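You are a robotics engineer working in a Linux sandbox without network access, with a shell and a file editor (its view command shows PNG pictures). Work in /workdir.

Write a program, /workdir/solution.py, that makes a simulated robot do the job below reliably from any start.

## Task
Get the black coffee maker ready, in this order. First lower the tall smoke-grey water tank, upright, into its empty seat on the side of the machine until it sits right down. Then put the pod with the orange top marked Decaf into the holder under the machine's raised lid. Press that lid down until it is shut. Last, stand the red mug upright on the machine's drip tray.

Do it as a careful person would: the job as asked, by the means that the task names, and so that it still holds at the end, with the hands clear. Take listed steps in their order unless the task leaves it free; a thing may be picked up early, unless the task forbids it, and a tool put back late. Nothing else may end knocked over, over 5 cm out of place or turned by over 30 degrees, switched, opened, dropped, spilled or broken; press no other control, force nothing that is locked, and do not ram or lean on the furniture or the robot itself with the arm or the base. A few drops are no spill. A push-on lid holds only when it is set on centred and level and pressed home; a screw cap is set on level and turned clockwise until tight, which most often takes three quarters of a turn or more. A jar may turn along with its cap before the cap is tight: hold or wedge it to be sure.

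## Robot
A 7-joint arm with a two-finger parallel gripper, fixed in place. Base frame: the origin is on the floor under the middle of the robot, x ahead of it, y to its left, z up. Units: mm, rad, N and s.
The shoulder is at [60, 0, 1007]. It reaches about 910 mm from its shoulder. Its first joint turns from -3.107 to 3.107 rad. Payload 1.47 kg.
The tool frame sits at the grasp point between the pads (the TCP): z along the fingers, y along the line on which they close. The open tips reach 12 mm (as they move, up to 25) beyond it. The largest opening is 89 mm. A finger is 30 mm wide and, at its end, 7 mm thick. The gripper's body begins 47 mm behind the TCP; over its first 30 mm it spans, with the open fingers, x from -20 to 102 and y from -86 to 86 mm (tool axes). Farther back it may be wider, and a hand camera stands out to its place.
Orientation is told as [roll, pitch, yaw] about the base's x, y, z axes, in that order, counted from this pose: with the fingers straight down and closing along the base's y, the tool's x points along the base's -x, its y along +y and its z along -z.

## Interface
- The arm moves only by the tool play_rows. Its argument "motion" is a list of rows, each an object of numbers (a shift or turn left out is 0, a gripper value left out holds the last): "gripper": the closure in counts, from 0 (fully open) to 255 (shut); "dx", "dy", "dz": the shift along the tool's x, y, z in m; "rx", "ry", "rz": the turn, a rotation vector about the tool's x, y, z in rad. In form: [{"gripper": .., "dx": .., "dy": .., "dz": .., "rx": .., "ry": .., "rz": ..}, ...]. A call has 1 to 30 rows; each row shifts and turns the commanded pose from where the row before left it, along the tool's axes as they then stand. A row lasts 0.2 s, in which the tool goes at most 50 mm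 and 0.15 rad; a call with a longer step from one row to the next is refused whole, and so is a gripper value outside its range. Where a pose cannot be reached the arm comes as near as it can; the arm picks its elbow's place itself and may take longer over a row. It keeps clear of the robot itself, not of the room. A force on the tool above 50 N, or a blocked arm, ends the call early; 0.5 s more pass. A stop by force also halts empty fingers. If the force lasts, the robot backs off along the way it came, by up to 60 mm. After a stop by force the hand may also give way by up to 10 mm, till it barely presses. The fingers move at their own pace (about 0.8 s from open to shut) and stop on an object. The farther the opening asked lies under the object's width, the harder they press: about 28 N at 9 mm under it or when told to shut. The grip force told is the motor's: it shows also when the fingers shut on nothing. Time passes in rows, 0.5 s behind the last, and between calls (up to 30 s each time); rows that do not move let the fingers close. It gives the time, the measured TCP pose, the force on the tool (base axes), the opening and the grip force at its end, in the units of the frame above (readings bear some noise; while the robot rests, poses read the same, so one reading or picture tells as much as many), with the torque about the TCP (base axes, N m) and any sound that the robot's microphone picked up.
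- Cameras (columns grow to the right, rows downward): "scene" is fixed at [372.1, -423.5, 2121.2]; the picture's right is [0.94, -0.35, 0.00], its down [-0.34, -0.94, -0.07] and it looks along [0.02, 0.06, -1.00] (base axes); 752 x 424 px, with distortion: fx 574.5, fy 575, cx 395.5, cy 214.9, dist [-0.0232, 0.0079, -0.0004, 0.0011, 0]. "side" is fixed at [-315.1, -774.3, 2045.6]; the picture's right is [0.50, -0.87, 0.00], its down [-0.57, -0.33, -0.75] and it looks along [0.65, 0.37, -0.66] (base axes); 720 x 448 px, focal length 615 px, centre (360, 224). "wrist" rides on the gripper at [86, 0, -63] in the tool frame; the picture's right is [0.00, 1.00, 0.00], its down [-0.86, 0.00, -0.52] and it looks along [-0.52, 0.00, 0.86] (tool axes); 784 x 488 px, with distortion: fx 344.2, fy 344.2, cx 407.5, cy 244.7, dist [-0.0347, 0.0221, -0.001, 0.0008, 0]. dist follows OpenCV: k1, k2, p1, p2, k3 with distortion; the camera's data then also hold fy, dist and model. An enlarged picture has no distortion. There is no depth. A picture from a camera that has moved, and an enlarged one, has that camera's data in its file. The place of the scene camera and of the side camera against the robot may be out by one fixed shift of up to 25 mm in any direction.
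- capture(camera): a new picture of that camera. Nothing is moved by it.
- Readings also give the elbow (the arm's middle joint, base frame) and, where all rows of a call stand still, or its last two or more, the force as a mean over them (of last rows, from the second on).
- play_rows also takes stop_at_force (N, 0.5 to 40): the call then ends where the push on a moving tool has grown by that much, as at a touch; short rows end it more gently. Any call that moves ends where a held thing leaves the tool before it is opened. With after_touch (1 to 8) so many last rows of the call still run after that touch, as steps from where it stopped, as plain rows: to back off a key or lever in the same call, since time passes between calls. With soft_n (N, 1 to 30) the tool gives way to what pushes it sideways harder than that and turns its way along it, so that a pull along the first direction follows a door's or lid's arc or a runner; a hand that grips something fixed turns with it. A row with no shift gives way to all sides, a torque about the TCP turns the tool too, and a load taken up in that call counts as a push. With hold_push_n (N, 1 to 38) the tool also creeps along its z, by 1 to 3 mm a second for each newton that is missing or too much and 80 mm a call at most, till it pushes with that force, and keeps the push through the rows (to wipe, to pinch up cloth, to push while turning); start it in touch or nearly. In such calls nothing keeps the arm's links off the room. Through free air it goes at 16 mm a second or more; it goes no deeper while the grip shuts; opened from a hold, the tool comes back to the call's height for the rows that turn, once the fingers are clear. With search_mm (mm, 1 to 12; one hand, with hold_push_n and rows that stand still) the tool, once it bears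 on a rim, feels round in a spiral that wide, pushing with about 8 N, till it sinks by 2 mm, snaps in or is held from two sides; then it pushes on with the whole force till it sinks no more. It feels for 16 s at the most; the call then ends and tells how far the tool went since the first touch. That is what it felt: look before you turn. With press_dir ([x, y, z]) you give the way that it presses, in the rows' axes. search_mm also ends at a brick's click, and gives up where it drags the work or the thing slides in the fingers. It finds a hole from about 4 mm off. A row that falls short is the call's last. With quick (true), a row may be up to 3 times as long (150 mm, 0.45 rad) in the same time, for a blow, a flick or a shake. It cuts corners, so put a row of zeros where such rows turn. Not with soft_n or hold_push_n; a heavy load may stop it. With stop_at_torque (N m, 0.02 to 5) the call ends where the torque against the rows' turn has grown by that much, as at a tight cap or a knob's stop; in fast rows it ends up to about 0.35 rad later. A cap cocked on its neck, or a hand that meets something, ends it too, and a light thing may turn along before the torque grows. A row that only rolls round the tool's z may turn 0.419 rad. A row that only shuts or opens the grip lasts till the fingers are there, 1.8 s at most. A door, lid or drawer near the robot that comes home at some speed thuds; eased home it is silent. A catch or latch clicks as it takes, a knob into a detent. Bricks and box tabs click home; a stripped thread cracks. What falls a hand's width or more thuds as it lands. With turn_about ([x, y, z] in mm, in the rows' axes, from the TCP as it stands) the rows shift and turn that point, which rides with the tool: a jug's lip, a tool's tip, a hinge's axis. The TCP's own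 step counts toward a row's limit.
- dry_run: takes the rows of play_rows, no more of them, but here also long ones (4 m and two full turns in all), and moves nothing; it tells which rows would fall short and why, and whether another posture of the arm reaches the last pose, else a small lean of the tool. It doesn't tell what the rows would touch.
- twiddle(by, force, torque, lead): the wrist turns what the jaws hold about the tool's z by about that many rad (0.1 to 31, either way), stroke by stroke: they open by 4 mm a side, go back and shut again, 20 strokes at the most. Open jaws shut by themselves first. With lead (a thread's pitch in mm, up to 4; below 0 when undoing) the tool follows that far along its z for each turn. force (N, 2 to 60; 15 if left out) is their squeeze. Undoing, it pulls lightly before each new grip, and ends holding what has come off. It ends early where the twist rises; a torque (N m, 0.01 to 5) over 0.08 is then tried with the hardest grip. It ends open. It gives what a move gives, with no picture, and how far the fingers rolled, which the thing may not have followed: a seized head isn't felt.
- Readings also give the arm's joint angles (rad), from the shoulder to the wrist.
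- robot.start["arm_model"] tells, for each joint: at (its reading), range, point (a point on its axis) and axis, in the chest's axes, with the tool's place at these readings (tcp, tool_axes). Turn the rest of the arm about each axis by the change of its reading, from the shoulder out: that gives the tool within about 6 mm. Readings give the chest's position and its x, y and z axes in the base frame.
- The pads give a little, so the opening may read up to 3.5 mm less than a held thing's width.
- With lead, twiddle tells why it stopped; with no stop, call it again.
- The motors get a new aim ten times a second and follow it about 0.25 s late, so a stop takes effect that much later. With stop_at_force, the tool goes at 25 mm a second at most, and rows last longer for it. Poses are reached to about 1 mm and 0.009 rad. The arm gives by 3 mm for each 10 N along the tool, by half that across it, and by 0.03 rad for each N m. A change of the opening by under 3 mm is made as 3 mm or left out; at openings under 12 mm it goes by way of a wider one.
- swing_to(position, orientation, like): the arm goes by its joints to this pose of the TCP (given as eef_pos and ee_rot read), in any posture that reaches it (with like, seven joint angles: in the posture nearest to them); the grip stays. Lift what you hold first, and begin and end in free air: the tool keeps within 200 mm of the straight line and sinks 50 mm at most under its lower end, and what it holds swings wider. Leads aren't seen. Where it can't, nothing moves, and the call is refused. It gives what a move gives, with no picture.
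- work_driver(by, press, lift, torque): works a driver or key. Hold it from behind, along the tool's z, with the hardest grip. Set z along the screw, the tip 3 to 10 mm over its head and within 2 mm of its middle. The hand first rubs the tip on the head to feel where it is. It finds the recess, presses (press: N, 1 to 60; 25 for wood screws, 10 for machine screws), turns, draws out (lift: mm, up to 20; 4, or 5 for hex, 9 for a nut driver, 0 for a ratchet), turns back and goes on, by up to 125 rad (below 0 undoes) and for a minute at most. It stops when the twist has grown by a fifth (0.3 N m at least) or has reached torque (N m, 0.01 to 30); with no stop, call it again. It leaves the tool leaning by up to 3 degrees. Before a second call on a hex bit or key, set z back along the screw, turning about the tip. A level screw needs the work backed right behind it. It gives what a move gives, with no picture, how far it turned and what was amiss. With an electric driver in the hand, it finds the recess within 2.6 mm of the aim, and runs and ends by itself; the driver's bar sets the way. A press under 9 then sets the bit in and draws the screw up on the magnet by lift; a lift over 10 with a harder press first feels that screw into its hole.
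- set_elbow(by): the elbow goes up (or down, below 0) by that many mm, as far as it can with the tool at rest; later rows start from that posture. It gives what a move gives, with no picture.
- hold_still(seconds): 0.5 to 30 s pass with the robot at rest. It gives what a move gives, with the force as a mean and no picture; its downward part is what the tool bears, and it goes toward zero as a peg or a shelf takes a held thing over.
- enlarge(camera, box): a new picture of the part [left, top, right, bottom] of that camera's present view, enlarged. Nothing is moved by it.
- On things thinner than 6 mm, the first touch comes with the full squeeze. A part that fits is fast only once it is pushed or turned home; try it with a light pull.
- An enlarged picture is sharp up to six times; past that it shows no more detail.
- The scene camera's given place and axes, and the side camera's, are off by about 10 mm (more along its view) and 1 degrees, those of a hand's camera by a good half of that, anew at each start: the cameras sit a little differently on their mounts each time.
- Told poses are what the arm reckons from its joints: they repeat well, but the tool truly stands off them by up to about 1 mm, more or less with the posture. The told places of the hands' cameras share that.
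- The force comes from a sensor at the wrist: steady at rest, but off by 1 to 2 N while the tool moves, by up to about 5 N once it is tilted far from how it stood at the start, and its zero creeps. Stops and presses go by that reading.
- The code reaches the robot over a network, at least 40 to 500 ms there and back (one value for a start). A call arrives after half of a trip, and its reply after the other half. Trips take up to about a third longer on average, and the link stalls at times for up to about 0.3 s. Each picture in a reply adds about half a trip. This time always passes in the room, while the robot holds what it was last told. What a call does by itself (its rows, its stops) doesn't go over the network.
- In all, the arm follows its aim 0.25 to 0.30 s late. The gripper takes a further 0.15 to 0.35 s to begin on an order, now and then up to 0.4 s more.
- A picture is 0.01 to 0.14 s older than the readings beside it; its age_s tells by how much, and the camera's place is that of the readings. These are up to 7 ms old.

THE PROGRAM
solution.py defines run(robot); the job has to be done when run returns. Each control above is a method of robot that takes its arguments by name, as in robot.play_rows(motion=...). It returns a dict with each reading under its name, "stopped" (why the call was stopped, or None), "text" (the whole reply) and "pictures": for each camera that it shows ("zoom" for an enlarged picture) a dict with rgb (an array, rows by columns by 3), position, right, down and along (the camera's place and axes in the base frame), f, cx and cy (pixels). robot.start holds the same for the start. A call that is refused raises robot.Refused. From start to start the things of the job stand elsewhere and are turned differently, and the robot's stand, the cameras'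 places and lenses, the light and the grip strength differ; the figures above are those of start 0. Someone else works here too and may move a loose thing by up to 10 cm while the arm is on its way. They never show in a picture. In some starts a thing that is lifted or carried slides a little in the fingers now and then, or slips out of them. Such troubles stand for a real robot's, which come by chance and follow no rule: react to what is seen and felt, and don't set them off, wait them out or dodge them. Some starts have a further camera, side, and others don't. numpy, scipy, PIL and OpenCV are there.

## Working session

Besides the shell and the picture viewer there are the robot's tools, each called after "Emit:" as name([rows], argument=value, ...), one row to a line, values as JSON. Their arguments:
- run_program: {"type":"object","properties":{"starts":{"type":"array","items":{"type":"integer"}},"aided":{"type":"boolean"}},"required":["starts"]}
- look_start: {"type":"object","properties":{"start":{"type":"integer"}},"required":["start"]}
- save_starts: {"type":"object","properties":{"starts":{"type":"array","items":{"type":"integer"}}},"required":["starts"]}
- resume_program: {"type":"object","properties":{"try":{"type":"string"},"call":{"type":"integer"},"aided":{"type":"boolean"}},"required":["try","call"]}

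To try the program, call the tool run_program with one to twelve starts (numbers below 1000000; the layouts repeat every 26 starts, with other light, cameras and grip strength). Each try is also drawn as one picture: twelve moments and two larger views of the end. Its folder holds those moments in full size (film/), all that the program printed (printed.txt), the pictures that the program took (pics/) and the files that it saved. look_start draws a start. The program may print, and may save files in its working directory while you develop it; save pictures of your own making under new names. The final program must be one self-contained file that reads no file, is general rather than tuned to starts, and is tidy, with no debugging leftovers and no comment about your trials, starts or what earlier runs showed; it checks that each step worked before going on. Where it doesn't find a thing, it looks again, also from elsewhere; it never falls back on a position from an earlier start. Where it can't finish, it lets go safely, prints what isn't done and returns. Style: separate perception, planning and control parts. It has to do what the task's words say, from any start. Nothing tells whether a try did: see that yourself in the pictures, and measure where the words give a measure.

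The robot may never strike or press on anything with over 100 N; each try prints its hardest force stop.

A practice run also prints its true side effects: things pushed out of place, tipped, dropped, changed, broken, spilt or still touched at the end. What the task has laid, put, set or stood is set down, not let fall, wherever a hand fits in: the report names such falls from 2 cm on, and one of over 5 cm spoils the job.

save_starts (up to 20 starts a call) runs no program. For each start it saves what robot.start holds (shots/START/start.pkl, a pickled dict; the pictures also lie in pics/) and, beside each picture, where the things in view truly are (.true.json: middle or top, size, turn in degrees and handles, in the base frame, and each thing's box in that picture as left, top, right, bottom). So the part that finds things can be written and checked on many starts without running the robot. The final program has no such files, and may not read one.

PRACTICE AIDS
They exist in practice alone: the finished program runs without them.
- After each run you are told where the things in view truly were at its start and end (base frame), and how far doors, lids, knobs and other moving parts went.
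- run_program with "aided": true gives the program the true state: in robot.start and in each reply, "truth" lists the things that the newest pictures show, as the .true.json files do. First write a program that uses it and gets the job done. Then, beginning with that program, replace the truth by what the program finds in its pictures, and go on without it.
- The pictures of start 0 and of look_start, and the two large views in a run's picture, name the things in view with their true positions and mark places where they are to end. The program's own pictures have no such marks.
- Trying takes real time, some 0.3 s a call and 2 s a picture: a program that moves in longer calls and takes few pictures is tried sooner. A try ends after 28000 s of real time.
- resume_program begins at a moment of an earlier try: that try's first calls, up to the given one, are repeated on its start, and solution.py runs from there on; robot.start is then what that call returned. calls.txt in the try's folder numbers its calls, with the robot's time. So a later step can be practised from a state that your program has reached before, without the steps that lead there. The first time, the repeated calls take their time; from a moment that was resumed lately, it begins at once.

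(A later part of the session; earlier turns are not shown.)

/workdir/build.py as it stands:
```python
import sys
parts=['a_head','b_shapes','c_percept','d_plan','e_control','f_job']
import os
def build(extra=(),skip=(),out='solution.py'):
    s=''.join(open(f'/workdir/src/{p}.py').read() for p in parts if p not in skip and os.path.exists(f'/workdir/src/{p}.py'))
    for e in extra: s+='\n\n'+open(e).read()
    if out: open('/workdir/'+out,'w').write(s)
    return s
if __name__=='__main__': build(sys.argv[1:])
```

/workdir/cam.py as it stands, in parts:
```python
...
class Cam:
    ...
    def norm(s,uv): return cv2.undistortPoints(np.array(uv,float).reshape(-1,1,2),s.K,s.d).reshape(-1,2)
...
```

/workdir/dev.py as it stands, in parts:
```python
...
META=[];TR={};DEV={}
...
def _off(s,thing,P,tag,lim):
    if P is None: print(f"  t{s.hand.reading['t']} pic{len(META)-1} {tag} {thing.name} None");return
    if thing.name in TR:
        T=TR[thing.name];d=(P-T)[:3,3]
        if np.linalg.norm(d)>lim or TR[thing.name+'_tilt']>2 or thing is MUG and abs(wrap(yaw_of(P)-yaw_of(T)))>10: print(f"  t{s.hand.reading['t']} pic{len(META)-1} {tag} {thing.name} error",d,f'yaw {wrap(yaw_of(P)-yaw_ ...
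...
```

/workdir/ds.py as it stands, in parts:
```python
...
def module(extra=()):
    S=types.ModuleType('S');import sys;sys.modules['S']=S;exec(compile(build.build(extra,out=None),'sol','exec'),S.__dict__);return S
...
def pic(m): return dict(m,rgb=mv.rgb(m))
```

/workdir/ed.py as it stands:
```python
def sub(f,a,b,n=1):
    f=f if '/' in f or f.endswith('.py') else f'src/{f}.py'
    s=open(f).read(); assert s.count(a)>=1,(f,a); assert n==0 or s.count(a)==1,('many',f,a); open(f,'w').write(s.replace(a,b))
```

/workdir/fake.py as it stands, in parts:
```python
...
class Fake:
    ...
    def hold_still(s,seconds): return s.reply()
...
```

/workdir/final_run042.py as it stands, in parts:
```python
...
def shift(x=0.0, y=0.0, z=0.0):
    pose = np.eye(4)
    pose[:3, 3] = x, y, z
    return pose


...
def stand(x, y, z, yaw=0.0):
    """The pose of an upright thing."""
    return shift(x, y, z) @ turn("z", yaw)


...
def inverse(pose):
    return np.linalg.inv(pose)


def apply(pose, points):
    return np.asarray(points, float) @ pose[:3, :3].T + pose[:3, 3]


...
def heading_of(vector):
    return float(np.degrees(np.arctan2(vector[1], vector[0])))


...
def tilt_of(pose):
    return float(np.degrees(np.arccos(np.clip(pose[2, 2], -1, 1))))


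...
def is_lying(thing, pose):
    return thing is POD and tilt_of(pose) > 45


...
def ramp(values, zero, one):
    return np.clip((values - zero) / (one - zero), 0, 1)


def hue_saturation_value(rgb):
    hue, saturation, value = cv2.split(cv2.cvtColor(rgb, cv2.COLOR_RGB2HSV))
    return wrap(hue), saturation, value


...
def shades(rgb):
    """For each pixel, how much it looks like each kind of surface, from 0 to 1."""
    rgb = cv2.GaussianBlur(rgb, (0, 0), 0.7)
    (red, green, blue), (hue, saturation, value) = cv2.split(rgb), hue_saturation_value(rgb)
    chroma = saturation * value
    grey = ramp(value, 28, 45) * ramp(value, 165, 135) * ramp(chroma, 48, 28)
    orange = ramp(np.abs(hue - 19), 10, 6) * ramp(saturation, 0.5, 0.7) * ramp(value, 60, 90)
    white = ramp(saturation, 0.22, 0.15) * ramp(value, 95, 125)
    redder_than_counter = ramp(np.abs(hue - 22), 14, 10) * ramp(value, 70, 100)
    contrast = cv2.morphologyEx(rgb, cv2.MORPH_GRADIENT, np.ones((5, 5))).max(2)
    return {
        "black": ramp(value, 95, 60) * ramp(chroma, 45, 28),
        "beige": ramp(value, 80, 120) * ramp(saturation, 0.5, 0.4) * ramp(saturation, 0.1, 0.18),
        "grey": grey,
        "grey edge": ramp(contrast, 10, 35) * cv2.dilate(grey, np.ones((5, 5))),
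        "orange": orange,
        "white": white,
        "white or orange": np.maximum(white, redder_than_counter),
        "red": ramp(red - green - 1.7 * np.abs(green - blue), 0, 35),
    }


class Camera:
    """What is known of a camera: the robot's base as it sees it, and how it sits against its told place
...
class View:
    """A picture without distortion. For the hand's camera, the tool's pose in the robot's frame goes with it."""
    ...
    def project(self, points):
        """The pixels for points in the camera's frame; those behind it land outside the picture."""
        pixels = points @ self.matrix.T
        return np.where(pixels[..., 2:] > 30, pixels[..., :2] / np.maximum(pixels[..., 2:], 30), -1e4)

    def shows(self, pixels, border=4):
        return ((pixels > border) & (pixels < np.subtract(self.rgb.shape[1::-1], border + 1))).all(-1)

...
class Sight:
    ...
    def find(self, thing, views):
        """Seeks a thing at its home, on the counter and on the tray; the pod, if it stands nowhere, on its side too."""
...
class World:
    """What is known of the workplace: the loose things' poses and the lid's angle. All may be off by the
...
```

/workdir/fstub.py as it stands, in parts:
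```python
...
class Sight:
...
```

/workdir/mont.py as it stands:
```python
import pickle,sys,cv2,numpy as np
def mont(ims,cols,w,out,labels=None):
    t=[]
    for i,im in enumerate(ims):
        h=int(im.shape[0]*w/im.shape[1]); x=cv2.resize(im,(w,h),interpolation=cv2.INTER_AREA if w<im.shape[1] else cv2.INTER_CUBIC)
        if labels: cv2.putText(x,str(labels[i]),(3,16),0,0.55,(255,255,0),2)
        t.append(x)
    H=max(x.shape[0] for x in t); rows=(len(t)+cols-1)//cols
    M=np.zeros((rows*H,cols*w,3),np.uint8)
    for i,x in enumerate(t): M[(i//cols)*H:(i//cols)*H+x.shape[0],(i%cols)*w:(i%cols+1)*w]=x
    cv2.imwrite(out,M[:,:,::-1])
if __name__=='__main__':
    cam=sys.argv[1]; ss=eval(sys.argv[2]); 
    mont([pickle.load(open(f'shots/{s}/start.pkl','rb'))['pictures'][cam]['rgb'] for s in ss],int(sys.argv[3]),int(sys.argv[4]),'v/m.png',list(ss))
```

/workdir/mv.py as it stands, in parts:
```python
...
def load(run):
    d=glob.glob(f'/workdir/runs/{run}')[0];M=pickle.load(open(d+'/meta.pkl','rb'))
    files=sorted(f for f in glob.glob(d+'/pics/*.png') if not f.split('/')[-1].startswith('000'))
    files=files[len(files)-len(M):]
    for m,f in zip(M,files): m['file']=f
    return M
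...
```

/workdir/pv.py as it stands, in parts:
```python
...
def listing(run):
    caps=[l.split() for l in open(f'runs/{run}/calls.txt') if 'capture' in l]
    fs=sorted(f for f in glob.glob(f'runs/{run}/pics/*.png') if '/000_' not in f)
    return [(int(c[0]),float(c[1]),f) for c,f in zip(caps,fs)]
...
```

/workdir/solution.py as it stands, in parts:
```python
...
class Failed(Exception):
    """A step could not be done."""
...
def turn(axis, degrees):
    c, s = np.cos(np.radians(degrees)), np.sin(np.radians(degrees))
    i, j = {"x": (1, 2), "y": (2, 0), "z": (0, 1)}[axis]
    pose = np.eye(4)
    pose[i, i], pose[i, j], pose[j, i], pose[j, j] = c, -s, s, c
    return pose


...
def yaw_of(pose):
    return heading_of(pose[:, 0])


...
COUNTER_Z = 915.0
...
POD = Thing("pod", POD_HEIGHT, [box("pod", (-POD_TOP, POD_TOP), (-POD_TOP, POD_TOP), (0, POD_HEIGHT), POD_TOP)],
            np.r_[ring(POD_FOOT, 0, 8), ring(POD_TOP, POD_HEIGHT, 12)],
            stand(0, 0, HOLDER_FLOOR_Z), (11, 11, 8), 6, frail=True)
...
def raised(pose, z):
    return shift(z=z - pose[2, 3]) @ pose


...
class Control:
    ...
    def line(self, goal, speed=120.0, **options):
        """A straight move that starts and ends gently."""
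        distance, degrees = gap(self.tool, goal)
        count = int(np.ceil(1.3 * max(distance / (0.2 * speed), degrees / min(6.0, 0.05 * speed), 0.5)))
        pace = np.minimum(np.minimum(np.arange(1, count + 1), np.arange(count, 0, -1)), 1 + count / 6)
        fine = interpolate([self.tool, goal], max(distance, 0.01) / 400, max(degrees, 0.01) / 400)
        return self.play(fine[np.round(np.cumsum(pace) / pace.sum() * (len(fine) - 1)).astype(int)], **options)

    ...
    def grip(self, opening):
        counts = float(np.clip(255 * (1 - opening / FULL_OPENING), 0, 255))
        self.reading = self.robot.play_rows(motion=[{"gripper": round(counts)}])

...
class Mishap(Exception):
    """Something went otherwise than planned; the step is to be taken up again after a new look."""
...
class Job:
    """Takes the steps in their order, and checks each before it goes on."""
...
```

```bash
cd /workdir && cat src/b_shapes.py
```

```text
# ======================================================================================================
# Shapes: the machine and what stands round it, the things of the job, and the robot
# ======================================================================================================

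COUNTER_Z = 915.0
COUNTER_X, COUNTER_Y = (-160.0, 765.0), (-193.0, 470.0)
TRAY_Z = 935.0
SEAT = stand(-118, 157, 935)
SEAT_LIP_Z = 950.5
HOLDER_FLOOR_Z, HOLDER_TOP_Z = 1130.0, 1155.5
LID_HINGE = shift(0, 51, 1193)
LID_RAISED, LID_WIDEST = 60.0, 75.0
SURFACES = [(COUNTER_X, (COUNTER_Y[0], 120.0), COUNTER_Z), ((-72.0, 72.0), (-62.0, 50.0), TRAY_Z)]

MACHINE = [
    box("tray", (-74, 74), (-64, 66), (COUNTER_Z, 935.5), 8.5),
    box("seat", (-159, 76), (66, 244.5), (COUNTER_Z, 935), 6),
    box("seat", (-158.5, -155), (66, 244.5), (930, SEAT_LIP_Z), 1.5),
    box("seat", (-158.5, -78), (66, 70), (930, SEAT_LIP_Z), 1.5),
    box("body", (-80, 80), (64, 245), (935, 1210.5), 21),
    box("buttons", (-55, 55), (125, 215), (1210, 1216)),
    box("head", (-73.5, 73.5), (-54, 66), (1092, HOLDER_FLOOR_Z), 7),
    box("head", (-74.5, 74.5), (-55.5, 54), (HOLDER_FLOOR_Z, HOLDER_TOP_Z), 3),
]
LID = [
    box("lid", (-74, 74), (-106.5, 6), (-12, 11.5), 11),
    box("lid", (-75, -68), (-111, 4.5), (-35.5, -10), 2),
    box("lid", (68, 75), (-111, 4.5), (-35.5, -10), 2),
    box("lid", (-75, 75), (-111, -103), (-35.5, -10), 2),
    box("lid", (-48, 48), (-127.5, -104), (-9, 3), 5),
]
KITCHEN = [
    box("counter", COUNTER_X, COUNTER_Y, (0, COUNTER_Z)),
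    box("drawers", COUNTER_X, (-250, COUNTER_Y[0]), (0, 895)),
    box("stove", (765, 1500), (-270, 470), (0, 940)),
    box("desk", (-1500, -160), (30, 470), (0, 800)),
    box("candle", (-700, -470), (30, 200), (800, 950)),
    box("bottles", (-1500, -270), (160, 470), (800, 1130)),
    box("cabinet", (-220, 1500), (172, 470), (1322, 2300)),
    box("cabinet", (-1500, -215), (172, 470), (1198, 2300)),
    box("knob", (165, 225), (135, 175), (1420, 1480)),
    box("radio", (30, 415), (210, 470), (1235, 1322)),
    box("carton", (165, 300), (78, 245), (COUNTER_Z, 1100)),
    box("carton", (112, 180), (78, 245), (1080, 1160)),
    box("clip", (375, 445), (20, 130), (COUNTER_Z, 940)),
    box("dish", (505, 610), (10, 200), (COUNTER_Z, 1010)),
    box("crockery", (75, 765), (200, 470), (COUNTER_Z, 1160)),
]
ROBOT_STAND = [
    box("column", (-3, 123), (-63, 63), (740, 1060), 63),
    box("platform", (-165, 170), (-135, 220), (0, 745)),
    box("mast", (-142, -68), (133, 207), (740, 1500), 37),
    box("mast", (-190, 70), (70, 290), (1480, 1620)),
]


def lid_pose(angle):
    return LID_HINGE @ turn("x", -angle)


def lid_solids(angle):
    return [part.moved(lid_pose(angle)) for part in LID]


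@dataclass(frozen=True, eq=False)
class Thing:
    """A loose thing. Its origin is the middle of its foot; skin holds points on its outside, and home is
    where it is to end, give or take the leeway. It may slide only so far in the fingers. A frail one is held
    with a light squeeze."""
    name: str
    height: float
    solids: list
    skin: np.ndarray
    home: np.ndarray
    leeway: tuple
    most_slide: float
    frail: bool = False

    def is_home(self, pose):
        top = (0, 0, self.height)
        return bool((np.abs(apply(pose, top) - apply(self.home, top)) < self.leeway).all() and tilt_of(pose) < 15)

    def at(self, pose):
        return [part.moved(pose) for part in self.solids]


TANK_HALF, TANK_INSIDE, TANK_POWER = np.array([34.0, 81.6]), np.array([31.0, 74.5]), 4.6
TANK_HEIGHT, TANK_WALL = 249.5, 3.0
POD_TOP, POD_RIM, POD_FOOT, POD_HEIGHT, POD_GRIP = 23.5, 1.8, 17.0, 43.7, 45.0
POD_TAPER = np.degrees(np.arctan2(POD_TOP - POD_FOOT, POD_HEIGHT))
MUG_RADIUS, MUG_INSIDE, MUG_HEIGHT = 41.0, 37.0, 95.8
HANDLE_REACH, HANDLE_Z, HANDLE_RADIUS = 77.0, (14.0, 82.0), 5.5

TANK = Thing("tank", TANK_HEIGHT, [box("tank", (-34, 34), (-81.5, 81.5), (0, TANK_HEIGHT), 22)],
             np.concatenate([oval(TANK_HALF, TANK_POWER, z, 40)[0] for z in np.linspace(0, TANK_HEIGHT, 9)]),
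             SEAT, (8, 10, 6), 9)
POD = Thing("pod", POD_HEIGHT, [box("pod", (-POD_TOP, POD_TOP), (-POD_TOP, POD_TOP), (0, POD_HEIGHT), POD_TOP)],
            np.r_[ring(POD_FOOT, 0, 8), ring(POD_TOP, POD_HEIGHT, 12)],
            stand(0, 0, HOLDER_FLOOR_Z), (11, 11, 8), 6, frail=True)
MUG = Thing("mug", MUG_HEIGHT,
            [box("mug", (-MUG_RADIUS, MUG_RADIUS), (-MUG_RADIUS, MUG_RADIUS), (0, MUG_HEIGHT), MUG_RADIUS),
             box("handle", (MUG_RADIUS, HANDLE_REACH), (-HANDLE_RADIUS, HANDLE_RADIUS), HANDLE_Z)],
            np.r_[ring(MUG_RADIUS, 0, 16), ring(MUG_RADIUS, MUG_HEIGHT, 16),
                  grid((60, HANDLE_REACH), (-HANDLE_RADIUS, HANDLE_RADIUS), HANDLE_Z)],
            stand(0, 0, TRAY_Z), (17, 17, 8), 10)
THINGS = (TANK, POD, MUG)


def lying(x, y, z, heading):
    """The pose of a pod on its side at a spot, its top towards a heading and its y axis upward."""
    return (stand(x, y, z + (POD_TOP + POD_FOOT) / 2 - 0.3, heading + 90) @ turn("x", 90 - POD_TAPER)
            @ shift(z=-POD_HEIGHT / 2))


def is_lying(thing, pose):
    return thing is POD and tilt_of(pose) > 45


def level_under(point):
    """The height of the surface straight under a point."""
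    levels = [z for z in (HOLDER_TOP_Z, TRAY_Z) if z < point[2]
              and any(solid.distance(np.r_[point[:2], z - 2]) < 0 for solid in MACHINE)]
    return max(levels, default=COUNTER_Z)


def resting(thing, pose):
    """The pose at rest, right under this one, that is most like it."""
    middle = apply(pose, (0, 0, thing.height / 2))
    if is_lying(thing, pose):
        return lying(*middle[:2], level_under(middle), heading_of(pose[:, 2]))
    return stand(*pose[:2, 3], level_under(middle), yaw_of(pose))


def rests_away_from_home(thing, pose):
    distance, degrees = gap(pose, resting(thing, pose))
    return distance < 8 and degrees < (30 if is_lying(thing, pose) else 10) and not thing.is_home(pose)


FULL_OPENING = 89.0
PAD_HALF_WIDTH = 16.0
CAMERA_MOUNT = shift(86, 0, -63) @ turn("y", -31.2)


def link_angle(opening):
    return np.arccos((opening / 2 - 9) / 55)


def tip_reach(opening):
    """How far the fingertips stand out beyond the tool's origin."""
    return 12 + 55 * (np.sin(link_angle(opening)) - np.sin(link_angle(FULL_OPENING)))


def finger_solids(opening):
    """Each finger's pad, its blade and the thicker part behind, in the tool's frame."""
    y, tip = opening / 2, tip_reach(opening)
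    parts = [box("pad", (-15.6, 15.6), (y, y + 2), (tip - 38, tip), 1),
             box("blade", (-15.2, 15.2), (y + 1.5, y + 7.9), (tip - 40, tip - 0.6), 1),
             box("root", (-17, 17), (y + 2, y + 35), (tip - 70, tip - 14))]
    return parts + [part.moved(turn("z", 180)) for part in parts]


def balls(points, radius):
    return np.c_[points, np.full(len(points), float(radius))]


def finger_balls(opening):
    """The two fingers as balls (x, y, z, radius) in the tool's frame."""
    y, tip = opening / 2, tip_reach(opening)
    finger = balls(np.r_[grid((-PAD_HALF_WIDTH, 0, PAD_HALF_WIDTH), (y, y + 7), (tip, tip - 13, tip - 26, tip - 40)),
                         grid((-9, 9), (y + 13,), (tip - 8, tip - 30))], 0)
    return np.r_[finger, finger * (1, -1, 1, 1)]


def palm_balls(opening):
    """The rest of the hand: finger links, body, plug and camera."""
    y, tip = opening / 2, tip_reach(opening)
    knuckle = link_angle(opening) - np.radians(26)
    links = balls(np.r_[grid((-8, 8), (y + 11,), (tip - 46,)),
                        [(0, y + 26, tip - 61), (0, 35 + 46 * np.cos(knuckle), -91 + 46 * np.sin(knuckle))]], 9)
    rim = np.array([(1, 0), (1, 0.45), (0.85, 0.85), (0, 1), (-0.85, 0.85), (-1, 0.45), (-1, 0)])
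    body = np.concatenate([np.c_[rim * (x, wide), np.full(len(rim), z)] for x, wide, z in
                           [(21, 46, -47), (25, 53, -65), (29, 53, -90), (33, 52, -115), (38, 48, -145)]])
    plug = grid((-57,), (16,), (-82, -102, -122))
    camera = np.array([(x, 13, z) for x, z in [(96, -66), (104, -77), (111, -88), (89, -101), (76, -80), (86, -73)]])
    half = np.r_[links, balls(np.r_[body, plug, camera], 0)]
    middle = balls([(0, 0, -47), (45, 0, -117), (60, 0, -107), (75, 0, -98)], 0) + (0, 0, 0, 1) * np.c_[[0, 7, 7, 7]]
    return np.r_[half, half[half[:, 1] > 0] * (1, -1, 1, 1), middle]


def hand_balls(opening):
    return np.r_[finger_balls(opening), palm_balls(opening)]
```

```bash
cd /workdir && cat ds.py replay.py; cat > r15.py <<'EOF'
import ds,pv,json,cv2,numpy as np,sys,itertools
from mont import mont
np.set_printoptions(precision=2,suppress=True,linewidth=200)
S=ds.module()
base=S.inverse(S.stand(515,-380,0,-90))
c=S.apply(base,(371,-394,934));print(c)
cam=S.Camera(.4,3,8);cam.base=base
ims=[];lab=[]
for call,t,f in pv.listing('042_start180'):
    if call not in(92,95,116,136,138,141,151,154,157,163): continue
    p=json.load(open(f[:-3]+'json'));p['rgb']=cv2.imread(f)[:,:,::-1].copy()
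    v=S.View(p,cam)
    x,y=v.project(S.apply(S.inverse(v.pose),c)).astype(int)
    r=int(60*v.matrix[0,0]/np.linalg.norm(v.eye-c))
    cut=lambda im: cv2.resize(np.uint8(np.clip(im,0,255))[max(0,y-r):y+r,max(0,x-r):x+r],(300,300),interpolation=cv2.INTER_NEAREST)
    h,s,val=S.hue_saturation_value(cv2.blur(v.rgb,(3,3)))
    print(call,v.eye,'pod',v.rgb[y,x],h[y,x],s[y,x],'counter',v.rgb[y,x-r*3//4],h[y,x-r*3//4],s[y,x-r*3//4])
    ims+=[cut(v.rgb),cut(np.dstack([v.shades['white']*255,v.shades['white or orange']*255,v.shades['orange']*255]))];lab+=[str(call),'']
mont(ims,8,190,'v/m.png',lab)
EOF
OMP_NUM_THREADS=1 python3 r15.py
```

```text
"""dataset access for perception work"""
import glob,pickle,numpy as np,cv2,types,os,mv,tr,build
np.set_printoptions(precision=2,suppress=True,linewidth=200)
def module(extra=()):
    S=types.ModuleType('S');import sys;sys.modules['S']=S;exec(compile(build.build(extra,out=None),'sol','exec'),S.__dict__);return S
RUNS=['021_start30','022_start26','022_start28','022_start32','022_start49']+[f'024_start{n}' for n in(44,43,53,55,57,59,60,61,62,63)]
def pic(m): return dict(m,rgb=mv.rgb(m))
import ds,mv,numpy as np,types
class Hand:
    base=np.eye(4)
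    @property
    def tool(s): return s.base@s.m['tool']
    @property
    def width(s): return s.m['w']
class Rob:
    def __init__(s,hand): s.hand=hand;s.start=dict(pictures=dict(scene=0))
    def capture(s,camera): assert s.hand.m['cam']==camera;return dict(pictures={camera:ds.pic(s.hand.m)})
def setup(S,run):
    M=mv.load(run);h=Hand();h.m=M[0];w=S.World();return M,h,w,S.Sight(Rob(h),h,w)
[  14. -144.  934.]
92 [ -62.1 -198.1 1224.6] pod [198.03 182.5  145.92] 42.026398 0.26366526 counter [243.95 257.11 267.66] -155.6437 0.08201941
95 [  21.7 -149.  1100. ] pod [183.1  165.68 127.97] 42.529755 0.28858253 counter [186.43 170.56 136.52] 41.70938 0.26485226
116 [  17.8 -186.4 1103.7] pod [247.88 251.7  241.84] 80.45035 0.04066638 counter [175.46 158.32 124.99] 38.98053 0.29106975
136 [-201.2 -250.9 2133.7] pod [192.87 134.54  93.63] 25.008804 0.49241674 counter [121.67 108.74  85.12] 39.552795 0.31066278
138 [-201.2 -250.9 2133.7] pod [194.79 135.71  94.77] 24.85147 0.48806188 counter [122.65 108.94  85.29] 38.55612 0.31199068
141 [ -69.5 -182.8 1170.9] pod [178.57 163.46 138.69] 36.616547 0.22656575 counter [158.16 139.65 107.12] 39.619934 0.32725146
151 [ -98.7 -283.2 1152.8] pod [179.44 164.85 143.02] 35.069397 0.2060597 counter [168.1  156.17 121.62] 42.90338 0.28408626
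154 [-178.6 -259.7 1255.9] pod [193.7  177.61 152.86] 34.780792 0.2130579 counter [156.01 135.11 101.16] 38.60736 0.35106117
157 [-137.7 -165.7 1350.5] pod [192.05 165.06 138.56] 30.775497 0.26984388 counter [148.88 122.81  90.95] 34.204758 0.38660967
163 [-181.  -177.1 1159.9] pod [178.25 159.56 135.59] 34.134155 0.22919501 counter [126.42 102.51  73.05] 33.00061 0.41082066
```

View /workdir/v/m.png

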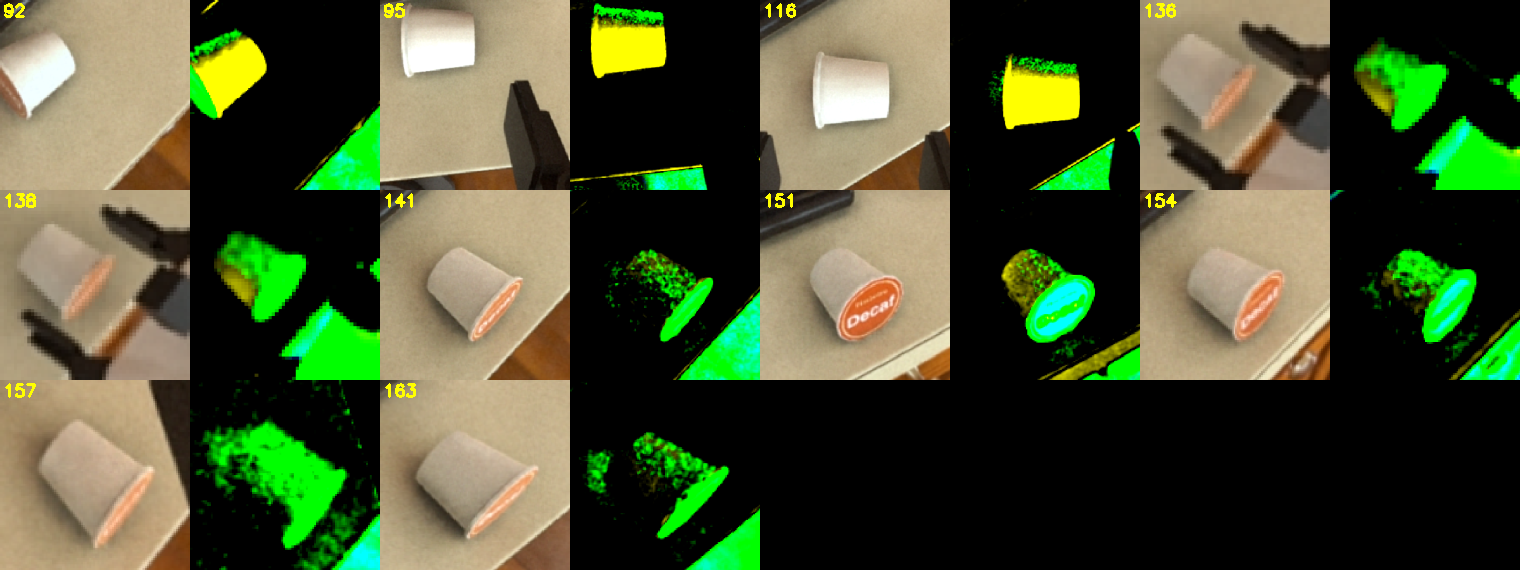

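```bash
cd /workdir; grep -H -i "left the tool\|slipped\|squeeze" runs/*/printed.txt | sed 's/printed.txt://; s/runs\///' | cut -c1-230; echo; grep -H " slid \|has slid" runs/*/printed.txt | sed 's/printed.txt://; s/runs\///' | cut -c1-150 | head -70
```

```text
022_start32/  t 101.8 STOP stopped in row 5: the held thing left the tool; the commanded pose is now the measured one None [-153.2  -39.6 1206.5] 0.0 [-0.  -0.3 -0.6]
022_start32/The move was cut short (stopped in row 5: the held thing left the tool; the commanded pose is now the measured one); taking the tank up again.
024_start43/  t 151.8 STOP stopped in row 3: the held thing left the tool; the commanded pose is now the measured one thud [  -0.3  -93.2 1212.6] 25.2 [-0.3  0.3  0.2]
024_start43/The move was cut short (stopped in row 3: the held thing left the tool; the commanded pose is now the measured one); taking the pod up again.
024_start55/  t 38.7 STOP stopped in row 5: the held thing left the tool; the commanded pose is now the measured one None [-154.1  -39.6 1214.5] 0.0 [-0.2  0.1 -1.2]
024_start55/The move was cut short (stopped in row 5: the held thing left the tool; the commanded pose is now the measured one); taking the tank up again.
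027_start65/  t 98.0 STOP stopped in row 15: the held thing left the tool; the commanded pose is now the measured one None [  58.2 -131.4  990.8] 9.6 [0.4 1.1 0.7]
027_start65/The pod slipped out; looking again.
030_start108/  t 55.7 STOP stopped in row 1: the held thing left the tool; the commanded pose is now the measured one None [-140.2  -85.5 1193.3] 0.0 [-0.7  0.2  0.1]
030_start108/The tank slipped out; looking again.
030_start110/  t 110.7 STOP stopped in row 11: the held thing left the tool; the commanded pose is now the measured one thud [   0.2 -118.  1133.4] 22.8 [ 0.1 -0.1  0.6]
030_start110/The pod slipped out; looking again.
030_start112/  t 65.4 STOP stopped in row 5: the held thing left the tool; the commanded pose is now the measured one None [-154.3  -39.4 1213.5] 0.0 [0.  0.  0.3]
030_start112/The tank slipped out; looking again.
032_start110/  squeeze 28.1 45.6
032_start110/  squeeze 28.3 45.6
032_start110/  squeeze 28.0 45.6
032_start110/  squeeze 27.9 45.6
032_start110/  squeeze 27.9 45.6
032_start116/  squeeze 27.9 46.3
032_start116/  squeeze 27.8 46.3
032_start116/  squeeze 27.7 46.3
032_start116/  squeeze 27.6 46.3
032_start116/  squeeze 27.9 46.3
032_start117/  squeeze 27.4 46.4
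032_start117/  t 121.5 STOP stopped in row 20: the held thing left the tool; the commanded pose is now the measured one None [   3.  -114.6  987. ] 8.7 [ 0.1 -0.2  0.2]
032_start117/  squeeze 2.1 8.7
032_start117/The pod slipped out; looking again.
032_start118/  squeeze 27.7 46.5
032_start118/  squeeze 27.6 46.5
032_start118/  squeeze 25.9 45.6
032_start118/  squeeze 26.2 45.6
032_start118/  squeeze 26.7 45.6
032_start119/  squeeze 27.7 44.8
032_start119/  squeeze 28.2 44.8
032_start119/  squeeze 28.2 44.8
032_start119/  squeeze 27.1 44.5
032_start119/  squeeze 27.6 44.5
032_start120/  squeeze 27.7 46.4
032_start120/  squeeze 27.4 46.4
032_start120/  squeeze 27.6 46.4
032_start120/  squeeze 27.8 46.4
032_start120/  squeeze 27.9 46.4
035_start126/  squeeze 25.7 44.4
035_start128/  squeeze 27.1 44.4
036_start135/  squeeze 23.8 44.8
036_start141/  squeeze 27.7 44.5
036_start141/  t 166.9 STOP stopped in row 5: the held thing left the tool; the commanded pose is now the measured one thud [  -0.1  -55.8 1209.7] 42.9 [ 1.  -0.3  0.6]
036_start141/The pod slipped out; looking again.
039_start150/The pod slipped out; looking again.
039_start155/The tank slipped out; looking again.
040_start163/The tank slipped out; looking again.
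040_start165/The pod slipped out; looking again.
041_start167/  squeeze 26.8 44.4
042_start178/The pod slipped out; looking again.
042_start180/The pod slipped out; looking again.
042_start180/The pod slipped out; looking again.

027_start70/  t183.1 pic29 slid pod [-1.   0.1 -1. ] 3.2 at [  -0.9 -105.3  939. ]
027_start71/  t113.3 pic28 slid pod [-1.5 -5.  -5.3] 7.4 at [  -1.9   -5.4 1124.3]
028_start65/  t50.7 pic14 slid tank [-0.1 -0.9 -5.6] 0.1 at [-122.9  156.8  962.3]
028_start65/  t193.4 pic38 slid mug [ 0.5 -3.2 -1.9] 1.0 at [   0.3 -138.1  922.9]
028_start70/  t98.3 pic17 slid tank [ 0.9 -0.9 -4.5] 0.1 at [-119.3  156.4  965. ]
030_start104/  t253.7 pic38 slid mug [3.7 1.  0.4] 0.5 at [ 212.5 -103.2  922.9]
030_start106/  t70.0 pic17 slid tank [-0.7 -1.1 -5. ] 0.3 at [-118.8  156.4  935.9]
030_start106/  t277.2 pic56 slid mug [-3.7 -9.4 -7.3] 7.3 at [  -3.3 -103.4  935.5]
030_start108/  t52.4 pic11 slid tank [ -1.1  -0.4 -21.1] 0.2 at [-109.1  -76.4  914.8]
030_start108/  t268.2 pic45 slid mug [-0.6  0.  -4.3] 2.4 at [ 419.4 -145.1  916.1]
030_start108/  t276.1 pic46 slid mug [ 2.7 -3.4 -4.4] 2.9 at [  93.2 -139.   916.5]
030_start108/The mug has slid in the fingers; looking again.
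030_start109/  t199.6 pic38 slid mug [-0.7 -0.8 -4.2] 1.2 at [  89.  -135.7  917.4]
030_start110/  t55.2 pic13 slid tank [-0.9  0.6 -6.6] 0.2 at [-121.2 -149.7  925. ]
030_start112/  t275.5 pic47 slid mug [ 0.4 -4.8 -7.8] 5.7 at [   0.9 -138.5  918.6]
030_start112/The mug has slid in the fingers; looking again.
032_start110/  t47.7 pic11 slid tank [ -0.6  -0.  -18.1] 0.1 at [ -89.9 -113.   914. ]
032_start110/The tank has slid in the fingers; looking again.
032_start110/  t263.8 pic53 slid mug [ -0.9   4.2 -13.6] 0.3 at [   0.3 -131.8  914. ]
032_start110/The mug has slid in the fingers; looking again.
032_start118/  t54.5 pic15 slid tank [ 0.5 -0.9 -7.1] 0.1 at [-121.2  155.4  961.4]
032_start120/  t70.7 pic13 slid tank [ 0.  -0.9 -6.7] 0.2 at [-122.2  -27.8  962.8]
034_start117/  t251.7 pic25 slid pod [ 1.2  2.9 -0.1] 7.5 at [ 113.5 -152.3  939.8]
034_start117/The pod has slid in the fingers; looking again.
034_start117/  t439.8 pic56 slid mug [-0.1 -4.4 -2.3] 3.5 at [  -0.1 -130.3  940.6]
035_start121/  t72.9 pic15 slid tank [-3.9  2.4  0.8] 0.9 at [-125.   -26.   969.8]
035_start127/  t100.5 pic25 slid pod [ 0.5  3.7 -6.5] 0.1 at [   0.8 -100.4 1158.6]
035_start127/The pod has slid in the fingers; looking again.
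035_start130/  t220.1 pic43 slid mug [  1.6   2.4 -11.2] 1.5 at [   2.6 -132.4  916.3]
035_start130/The mug has slid in the fingers; looking again.
036_start134/  t207.8 pic37 slid mug [-1.   1.2 -4.4] 2.6 at [ 420.5 -140.4  916.3]
036_start134/  t215.3 pic38 slid mug [ 1.3 -2.8 -4.1] 3.0 at [  91.4 -139.2  916.8]
036_start134/The mug has slid in the fingers; looking again.
036_start135/  t205.2 pic42 slid mug [-2.1 -2.4  2.2] 0.2 at [361.9 -96.5 925.7]
036_start135/  t268.2 pic57 slid mug [-1.3 -2.9 -0.5] 1.0 at [ -0.8 -13.3 937.3]
036_start140/  t61.1 pic13 slid tank [ 0.3 -0.7 -5.6] 0.1 at [-120.7  -28.8  963.2]
036_start140/  t225.3 pic38 slid mug [-0.3 -4.1 -2.3] 0.5 at [  -0.1 -137.3  921.6]
036_start141/  t68.2 pic13 slid tank [ -0.   -0.4 -20. ] 0.0 at [-121.5  -31.9  942.2]
036_start141/The tank has slid in the fingers; looking again.
036_start143/  t220.1 pic38 slid mug [ 0.9 -3.7 -2.3] 0.7 at [   0.9 -139.1  923.8]
038_start141/  t413.6 pic54 slid mug [ 0.2 -1.6 -2.7] 1.4 at [  0.6  -6.4 938.2]
039_start150/The pod has slid in the fingers; looking again.
039_start154/The tank has slid in the fingers; looking again.
040_start161/The mug has slid in the fingers; looking again.
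040_start165/The mug has slid in the fingers; looking again.
041_start165/  t55.7 pic13 slid tank [ 0.9 -0.8 -4.4] 0.1 at [-122.1  -28.5  964.4]
041_start167/  t60.3 pic11 slid tank [ -1.4  -0.9 -18.7] 0.3 at [-112.   -77.2  914.7]
041_start167/The tank has slid in the fingers; looking again.
```

```bash
cd /workdir && cat > r16.py <<'EOF'
"""crops of all lying pods with old and new shades"""
import ds,pv,json,cv2,numpy as np,sys,itertools,mv
from mont import mont
S=ds.module()
def index(rgb):
    r,g,b=cv2.split(cv2.GaussianBlur(rgb,(0,0),1.2));return (b+.65*r)/np.maximum(g,1),np.maximum(r,g)
ims=[];lab=[]
def add(v,c,name):
    x,y=v.project(S.apply(S.inverse(v.pose),c)).astype(int)
    r=int(75*v.matrix[0,0]/np.linalg.norm(v.eye-c))
    if not v.shows(np.array([x,y]),r*.5): return
    cut=lambda im: cv2.resize(np.uint8(np.clip(im,0,255))[max(0,y-r):y+r,max(0,x-r):x+r],(200,200),interpolation=cv2.INTER_NEAREST)
    i,val=index(v.rgb)
    new=S.ramp(i,1.525,1.56)*S.ramp(val,70,100)
    ims.extend([cut(v.rgb),cut(np.dstack([v.shades['white or orange']*255,new*255,new*255]))]);lab.extend([name,''])
base=S.inverse(S.stand(515,-380,0,-90));cam=S.Camera(.4,3,8);cam.base=base
for call,t,f in pv.listing('042_start180'):
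    if call in(92,101,120,126,136,141,151,154,157,163):
        p=json.load(open(f[:-3]+'json'));p['rgb']=cv2.imread(f)[:,:,::-1].copy();add(S.View(p,cam),np.array([14,-144 if call>104 else -100,934.]),f'180 {call}')
for run in ('034_start117','038_start141','027_start65'):
    M=mv.load(run);n=0
    for i,m in enumerate(M):
        P=m['W'].get('pod')
        if run=='027_start65' and m['T'].get('pod_tilt',0)>45: c=S.apply(m['T']['pod'],(0,0,21.5))
        elif P is not None and S.is_lying(S.POD,P) and m['tag']!='in_hand': c=S.apply(P,(0,0,22))
        else: continue
        cam=S.Camera(1,1,1);cam.base=m['base']
        if m['cam']=='wrist': cam.error=m['err']
        n+=1
        if n%2 and n<16: add(S.View(ds.pic(m),cam),c,f'{run[-3:]} {i}')
mont(ims,10,155,'v/m.png',lab)
EOF
OMP_NUM_THREADS=1 python3 r16.py
```

```text
(no output)
```

View /workdir/v/m.png

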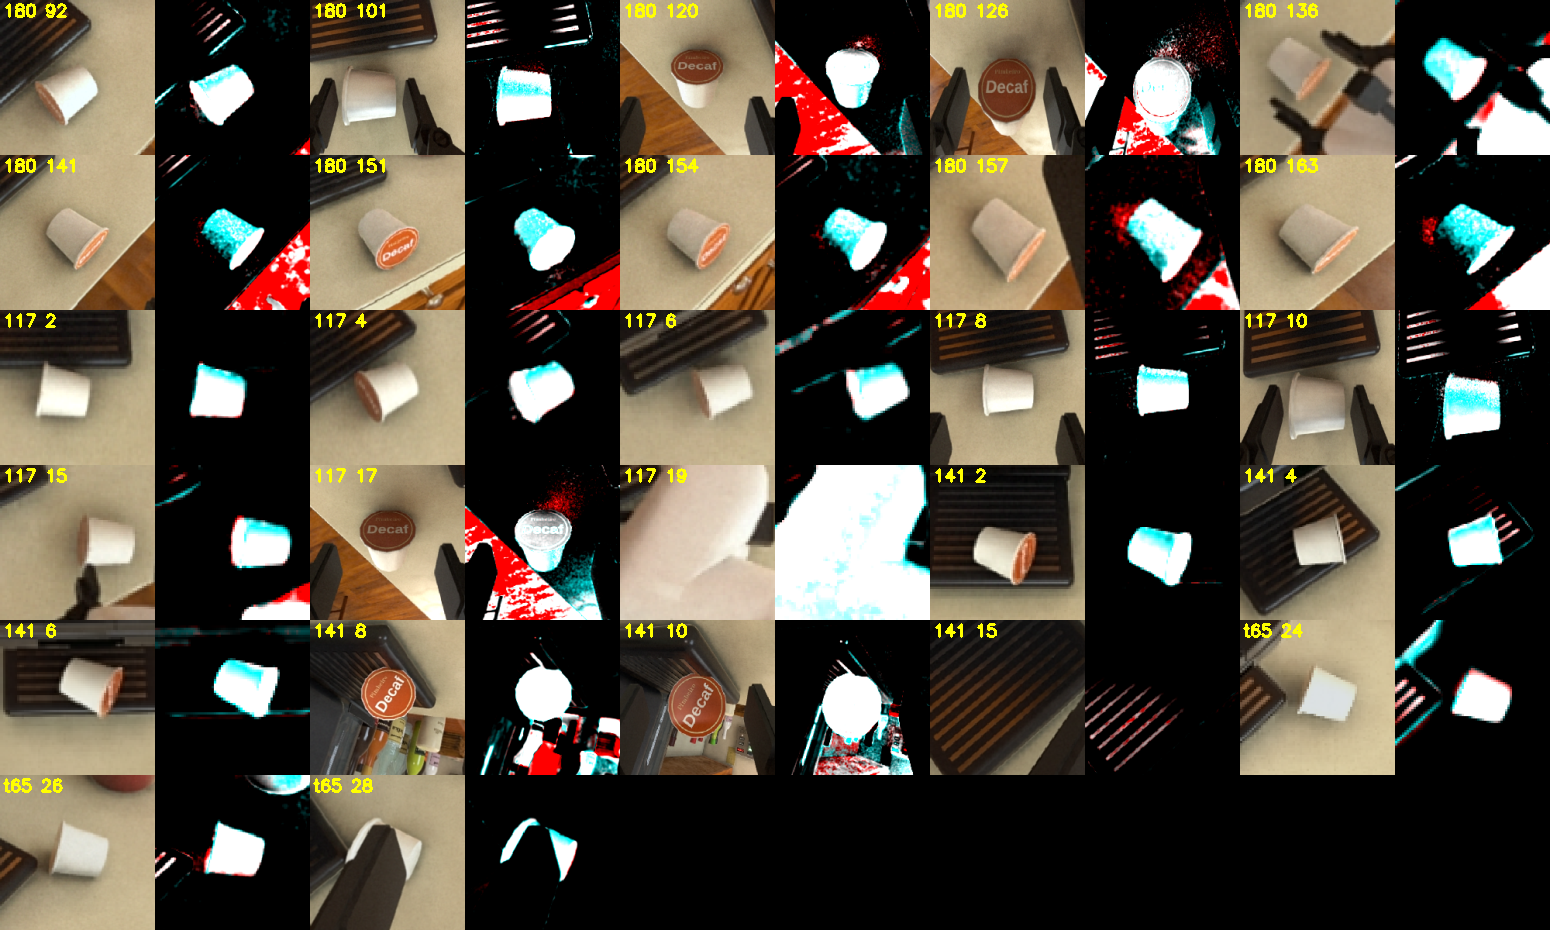

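```bash
cd /workdir && grep -n '"white' src/*.py; cp -r src src_bak7; cat > x.py <<'EOF'
from ed import sub
sub('c_percept','''    white = ramp(saturation, 0.22, 0.15) * ramp(value, 95, 125)
    redder_than_counter = ramp(np.abs(hue - 22), 14, 10) * ramp(value, 70, 100)
''','''    # In light and in shade, this measure of the counter's colour stays near 1.5; white and orange lie above that.
    unlike_counter = ramp(cv2.GaussianBlur((blue + 0.65 * red) / np.maximum(green, 1), (0, 0), 1), 1.525, 1.56)
    white = np.maximum(ramp(saturation, 0.22, 0.15), unlike_counter * ramp(saturation, 0.34, 0.28))
''')
sub('c_percept','''        "white": white,
        "white or orange": np.maximum(white, redder_than_counter),
''','''        "white": white * ramp(value, 95, 125),
        "white or orange": np.maximum(white * ramp(value, 95, 125), unlike_counter * ramp(value, 60, 90)),
''')
EOF
PYTHONPATH=$PYTHONPATH:/workdir python3 x.py
cat > r17.py <<'EOF'
"""find the pod in the pictures of a clean run: r17.py RUN x y yaw calls"""
import ds,pv,json,cv2,numpy as np,sys
np.set_printoptions(precision=0,suppress=True,linewidth=200)
S=ds.module()
run=sys.argv[1];base=S.inverse(S.stand(*eval(sys.argv[2])[:2],0,eval(sys.argv[2])[2]));a,b=eval(sys.argv[3])
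mug=eval(sys.argv[4])
import types
w=S.World();w.poses['tank']=S.SEAT;w.poses['mug']=base@S.stand(*mug[:2],915,mug[2])@S.shift(-18);w.lid=62
s=S.Sight(None,None,w)
for call,t,f in pv.listing(run):
    if not a<=call<=b: continue
    p=json.load(open(f[:-3]+'json'));p['rgb']=cv2.imread(f)[:,:,::-1].copy()
    cam=S.Camera(.4,3,8);cam.base=base;v=S.View(p,cam)
    P=s.find(S.POD,[v])
    print(call,f[-9:-4],None if P is None else (S.apply(P,(0,0,22)),round(S.tilt_of(P)),round(S.heading_of(P[:,2]))))
EOF
export OMP_NUM_THREADS=1; python3 r17.py 042_start180 "515,-380,-90" 82,166 "506,-565,-75" > /tmp/a.txt & python3 r17.py 042_start178 "633,-46,-45" 78,166 "782,-295,-6"; wait; echo; cat /tmp/a.txt
```

```text
src/c_percept.py:43:        "white": white,
src/c_percept.py:44:        "white or orange": np.maximum(white, redder_than_counter),
src/c_percept.py:372:    "lying pod": Looks("white or orange", [("white or orange", 1.0, np.r_[ring(6, 20, 6), ring(14, 20, 12)]),
src/c_percept.py:373:                                           ("white", -1.0, ring(42, 20, 24))],
src/c_percept.py:420:    return view.evidence("white", points[None]).mean() > 0.12
78 scene None
79 scene None
84 wrist None
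94 wrist None
97 wrist None
107 wrist None
110 wrist None
120 wrist None
124 wrist None

82 scene None
83 scene None
92 wrist (array([  -2., -102.,  933.]), 82, 173)
95 wrist None
98 wrist (array([  -4., -105.,  932.]), 82, 174)
101 wrist (array([  -4., -105.,  931.]), 82, 173)
104 wrist (array([  -5., -105.,  936.]), 82, 175)
106 wrist (array([  14., -139.,  935.]), 82, 151)
112 wrist (array([  15., -139.,  934.]), 82, 150)
116 wrist (array([  14., -139.,  933.]), 82, 150)
117 scene (array([  11., -113.,  935.]), 82, 148)
120 wrist (array([  17., -147.,  933.]), 82, 148)
122 wrist None
126 wrist None
129 wrist None
136 scene (array([   8., -118.,  935.]), 82, -87)
138 scene (array([   8., -118.,  935.]), 82, -87)
141 wrist (array([  11., -143.,  934.]), 83, -89)
151 wrist (array([  10., -144.,  935.]), 82, -89)
154 wrist (array([  11., -142.,  935.]), 82, -90)
157 wrist (array([  12., -141.,  935.]), 82, -89)
160 wrist None
163 wrist (array([  11., -142.,  933.]), 82, -87)
166 wrist None
```

```bash
cd /workdir && cat > devdrop.py <<'EOF'
# practice only: lets the pod fall a few times to exercise the recovery
DROP=dict(left=4,rng=None)
Job.TRIES=30
_carry=Job.carry
def _dcarry(s,plan):
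    if plan.thing is not POD or not plan.final or DROP['left']==0: return _carry(s,plan)
    if DROP['rng'] is None: DROP['rng']=np.random.default_rng(int(abs(plan.route[0][0,3])*1000))
    rng,hand=DROP['rng'],s.hand;DROP['left']-=1
    plan.grasp=replace(plan.grasp,tool=inverse(plan.route[0])@hand.tool)
    for p in plan.route[1:-3]: hand.line(p@plan.grasp.tool,120)
    h=rng.uniform(45,110);x=rng.uniform(-20,20)
    p=shift(x,rng.uniform(-10,5))@raised(plan.route[-3],COUNTER_Z+h)
    hand.line(p@plan.grasp.tool,120)
    a=rng.uniform(-100,100);tilt=rng.uniform(18,28)
    R=turn('z',a)@turn('x',-tilt)@turn('z',-a);c=apply(p,(0,0,30))
    hand.line(shift(*c)@R@shift(*-c)@p@plan.grasp.tool,120)
    hand.grip(70);s.robot.hold_still(seconds=2);hand.line(shift(z=20)@p@plan.grasp.tool,120);hand.grip(0)
    print(f'DROP from {h:.0f} dir {a:.0f}')
    raise Mishap('The pod slipped out')
Job.carry=_dcarry
_loc=Job.locate
def _dloc(s,thing):
    n=len(META)
    try: _loc(s,thing)
    finally:
        P=s.world.poses.get(thing.name);T=TR.get(thing.name)
        print(f' located in {len(META)-n} pics',None if P is None else (apply(P,(0,0,22)),round(tilt_of(P)),round(heading_of(P[:,2]))),'true',apply(T,(0,0,21.5)),TR[thing.name+'_tilt'],round(yaw_of(T)))
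Job.locate=_dloc
def _dshut(s): raise Failed('practice over')
Job.shut_lid=_dshut
def _off(s,thing,P,tag,lim):
    if P is None: print(f"  t{s.hand.reading['t']} pic{len(META)-1} {tag} {thing.name} None");return
    if thing is POD:
        d=apply(P,(0,0,21.5))-apply(TR['pod'],(0,0,21.5))
        if np.linalg.norm(d)>lim+1: print(f"  t{s.hand.reading['t']} pic{len(META)-1} {tag} pod error",d,f'tilt {tilt_of(P):.0f} true',TR['pod_tilt'])
EOF
python3 build.py dev.py devdrop.py; grep -n "def _off" solution.py
```

```text
2106:def _off(s,thing,P,tag,lim):
2200:def _off(s,thing,P,tag,lim):
```

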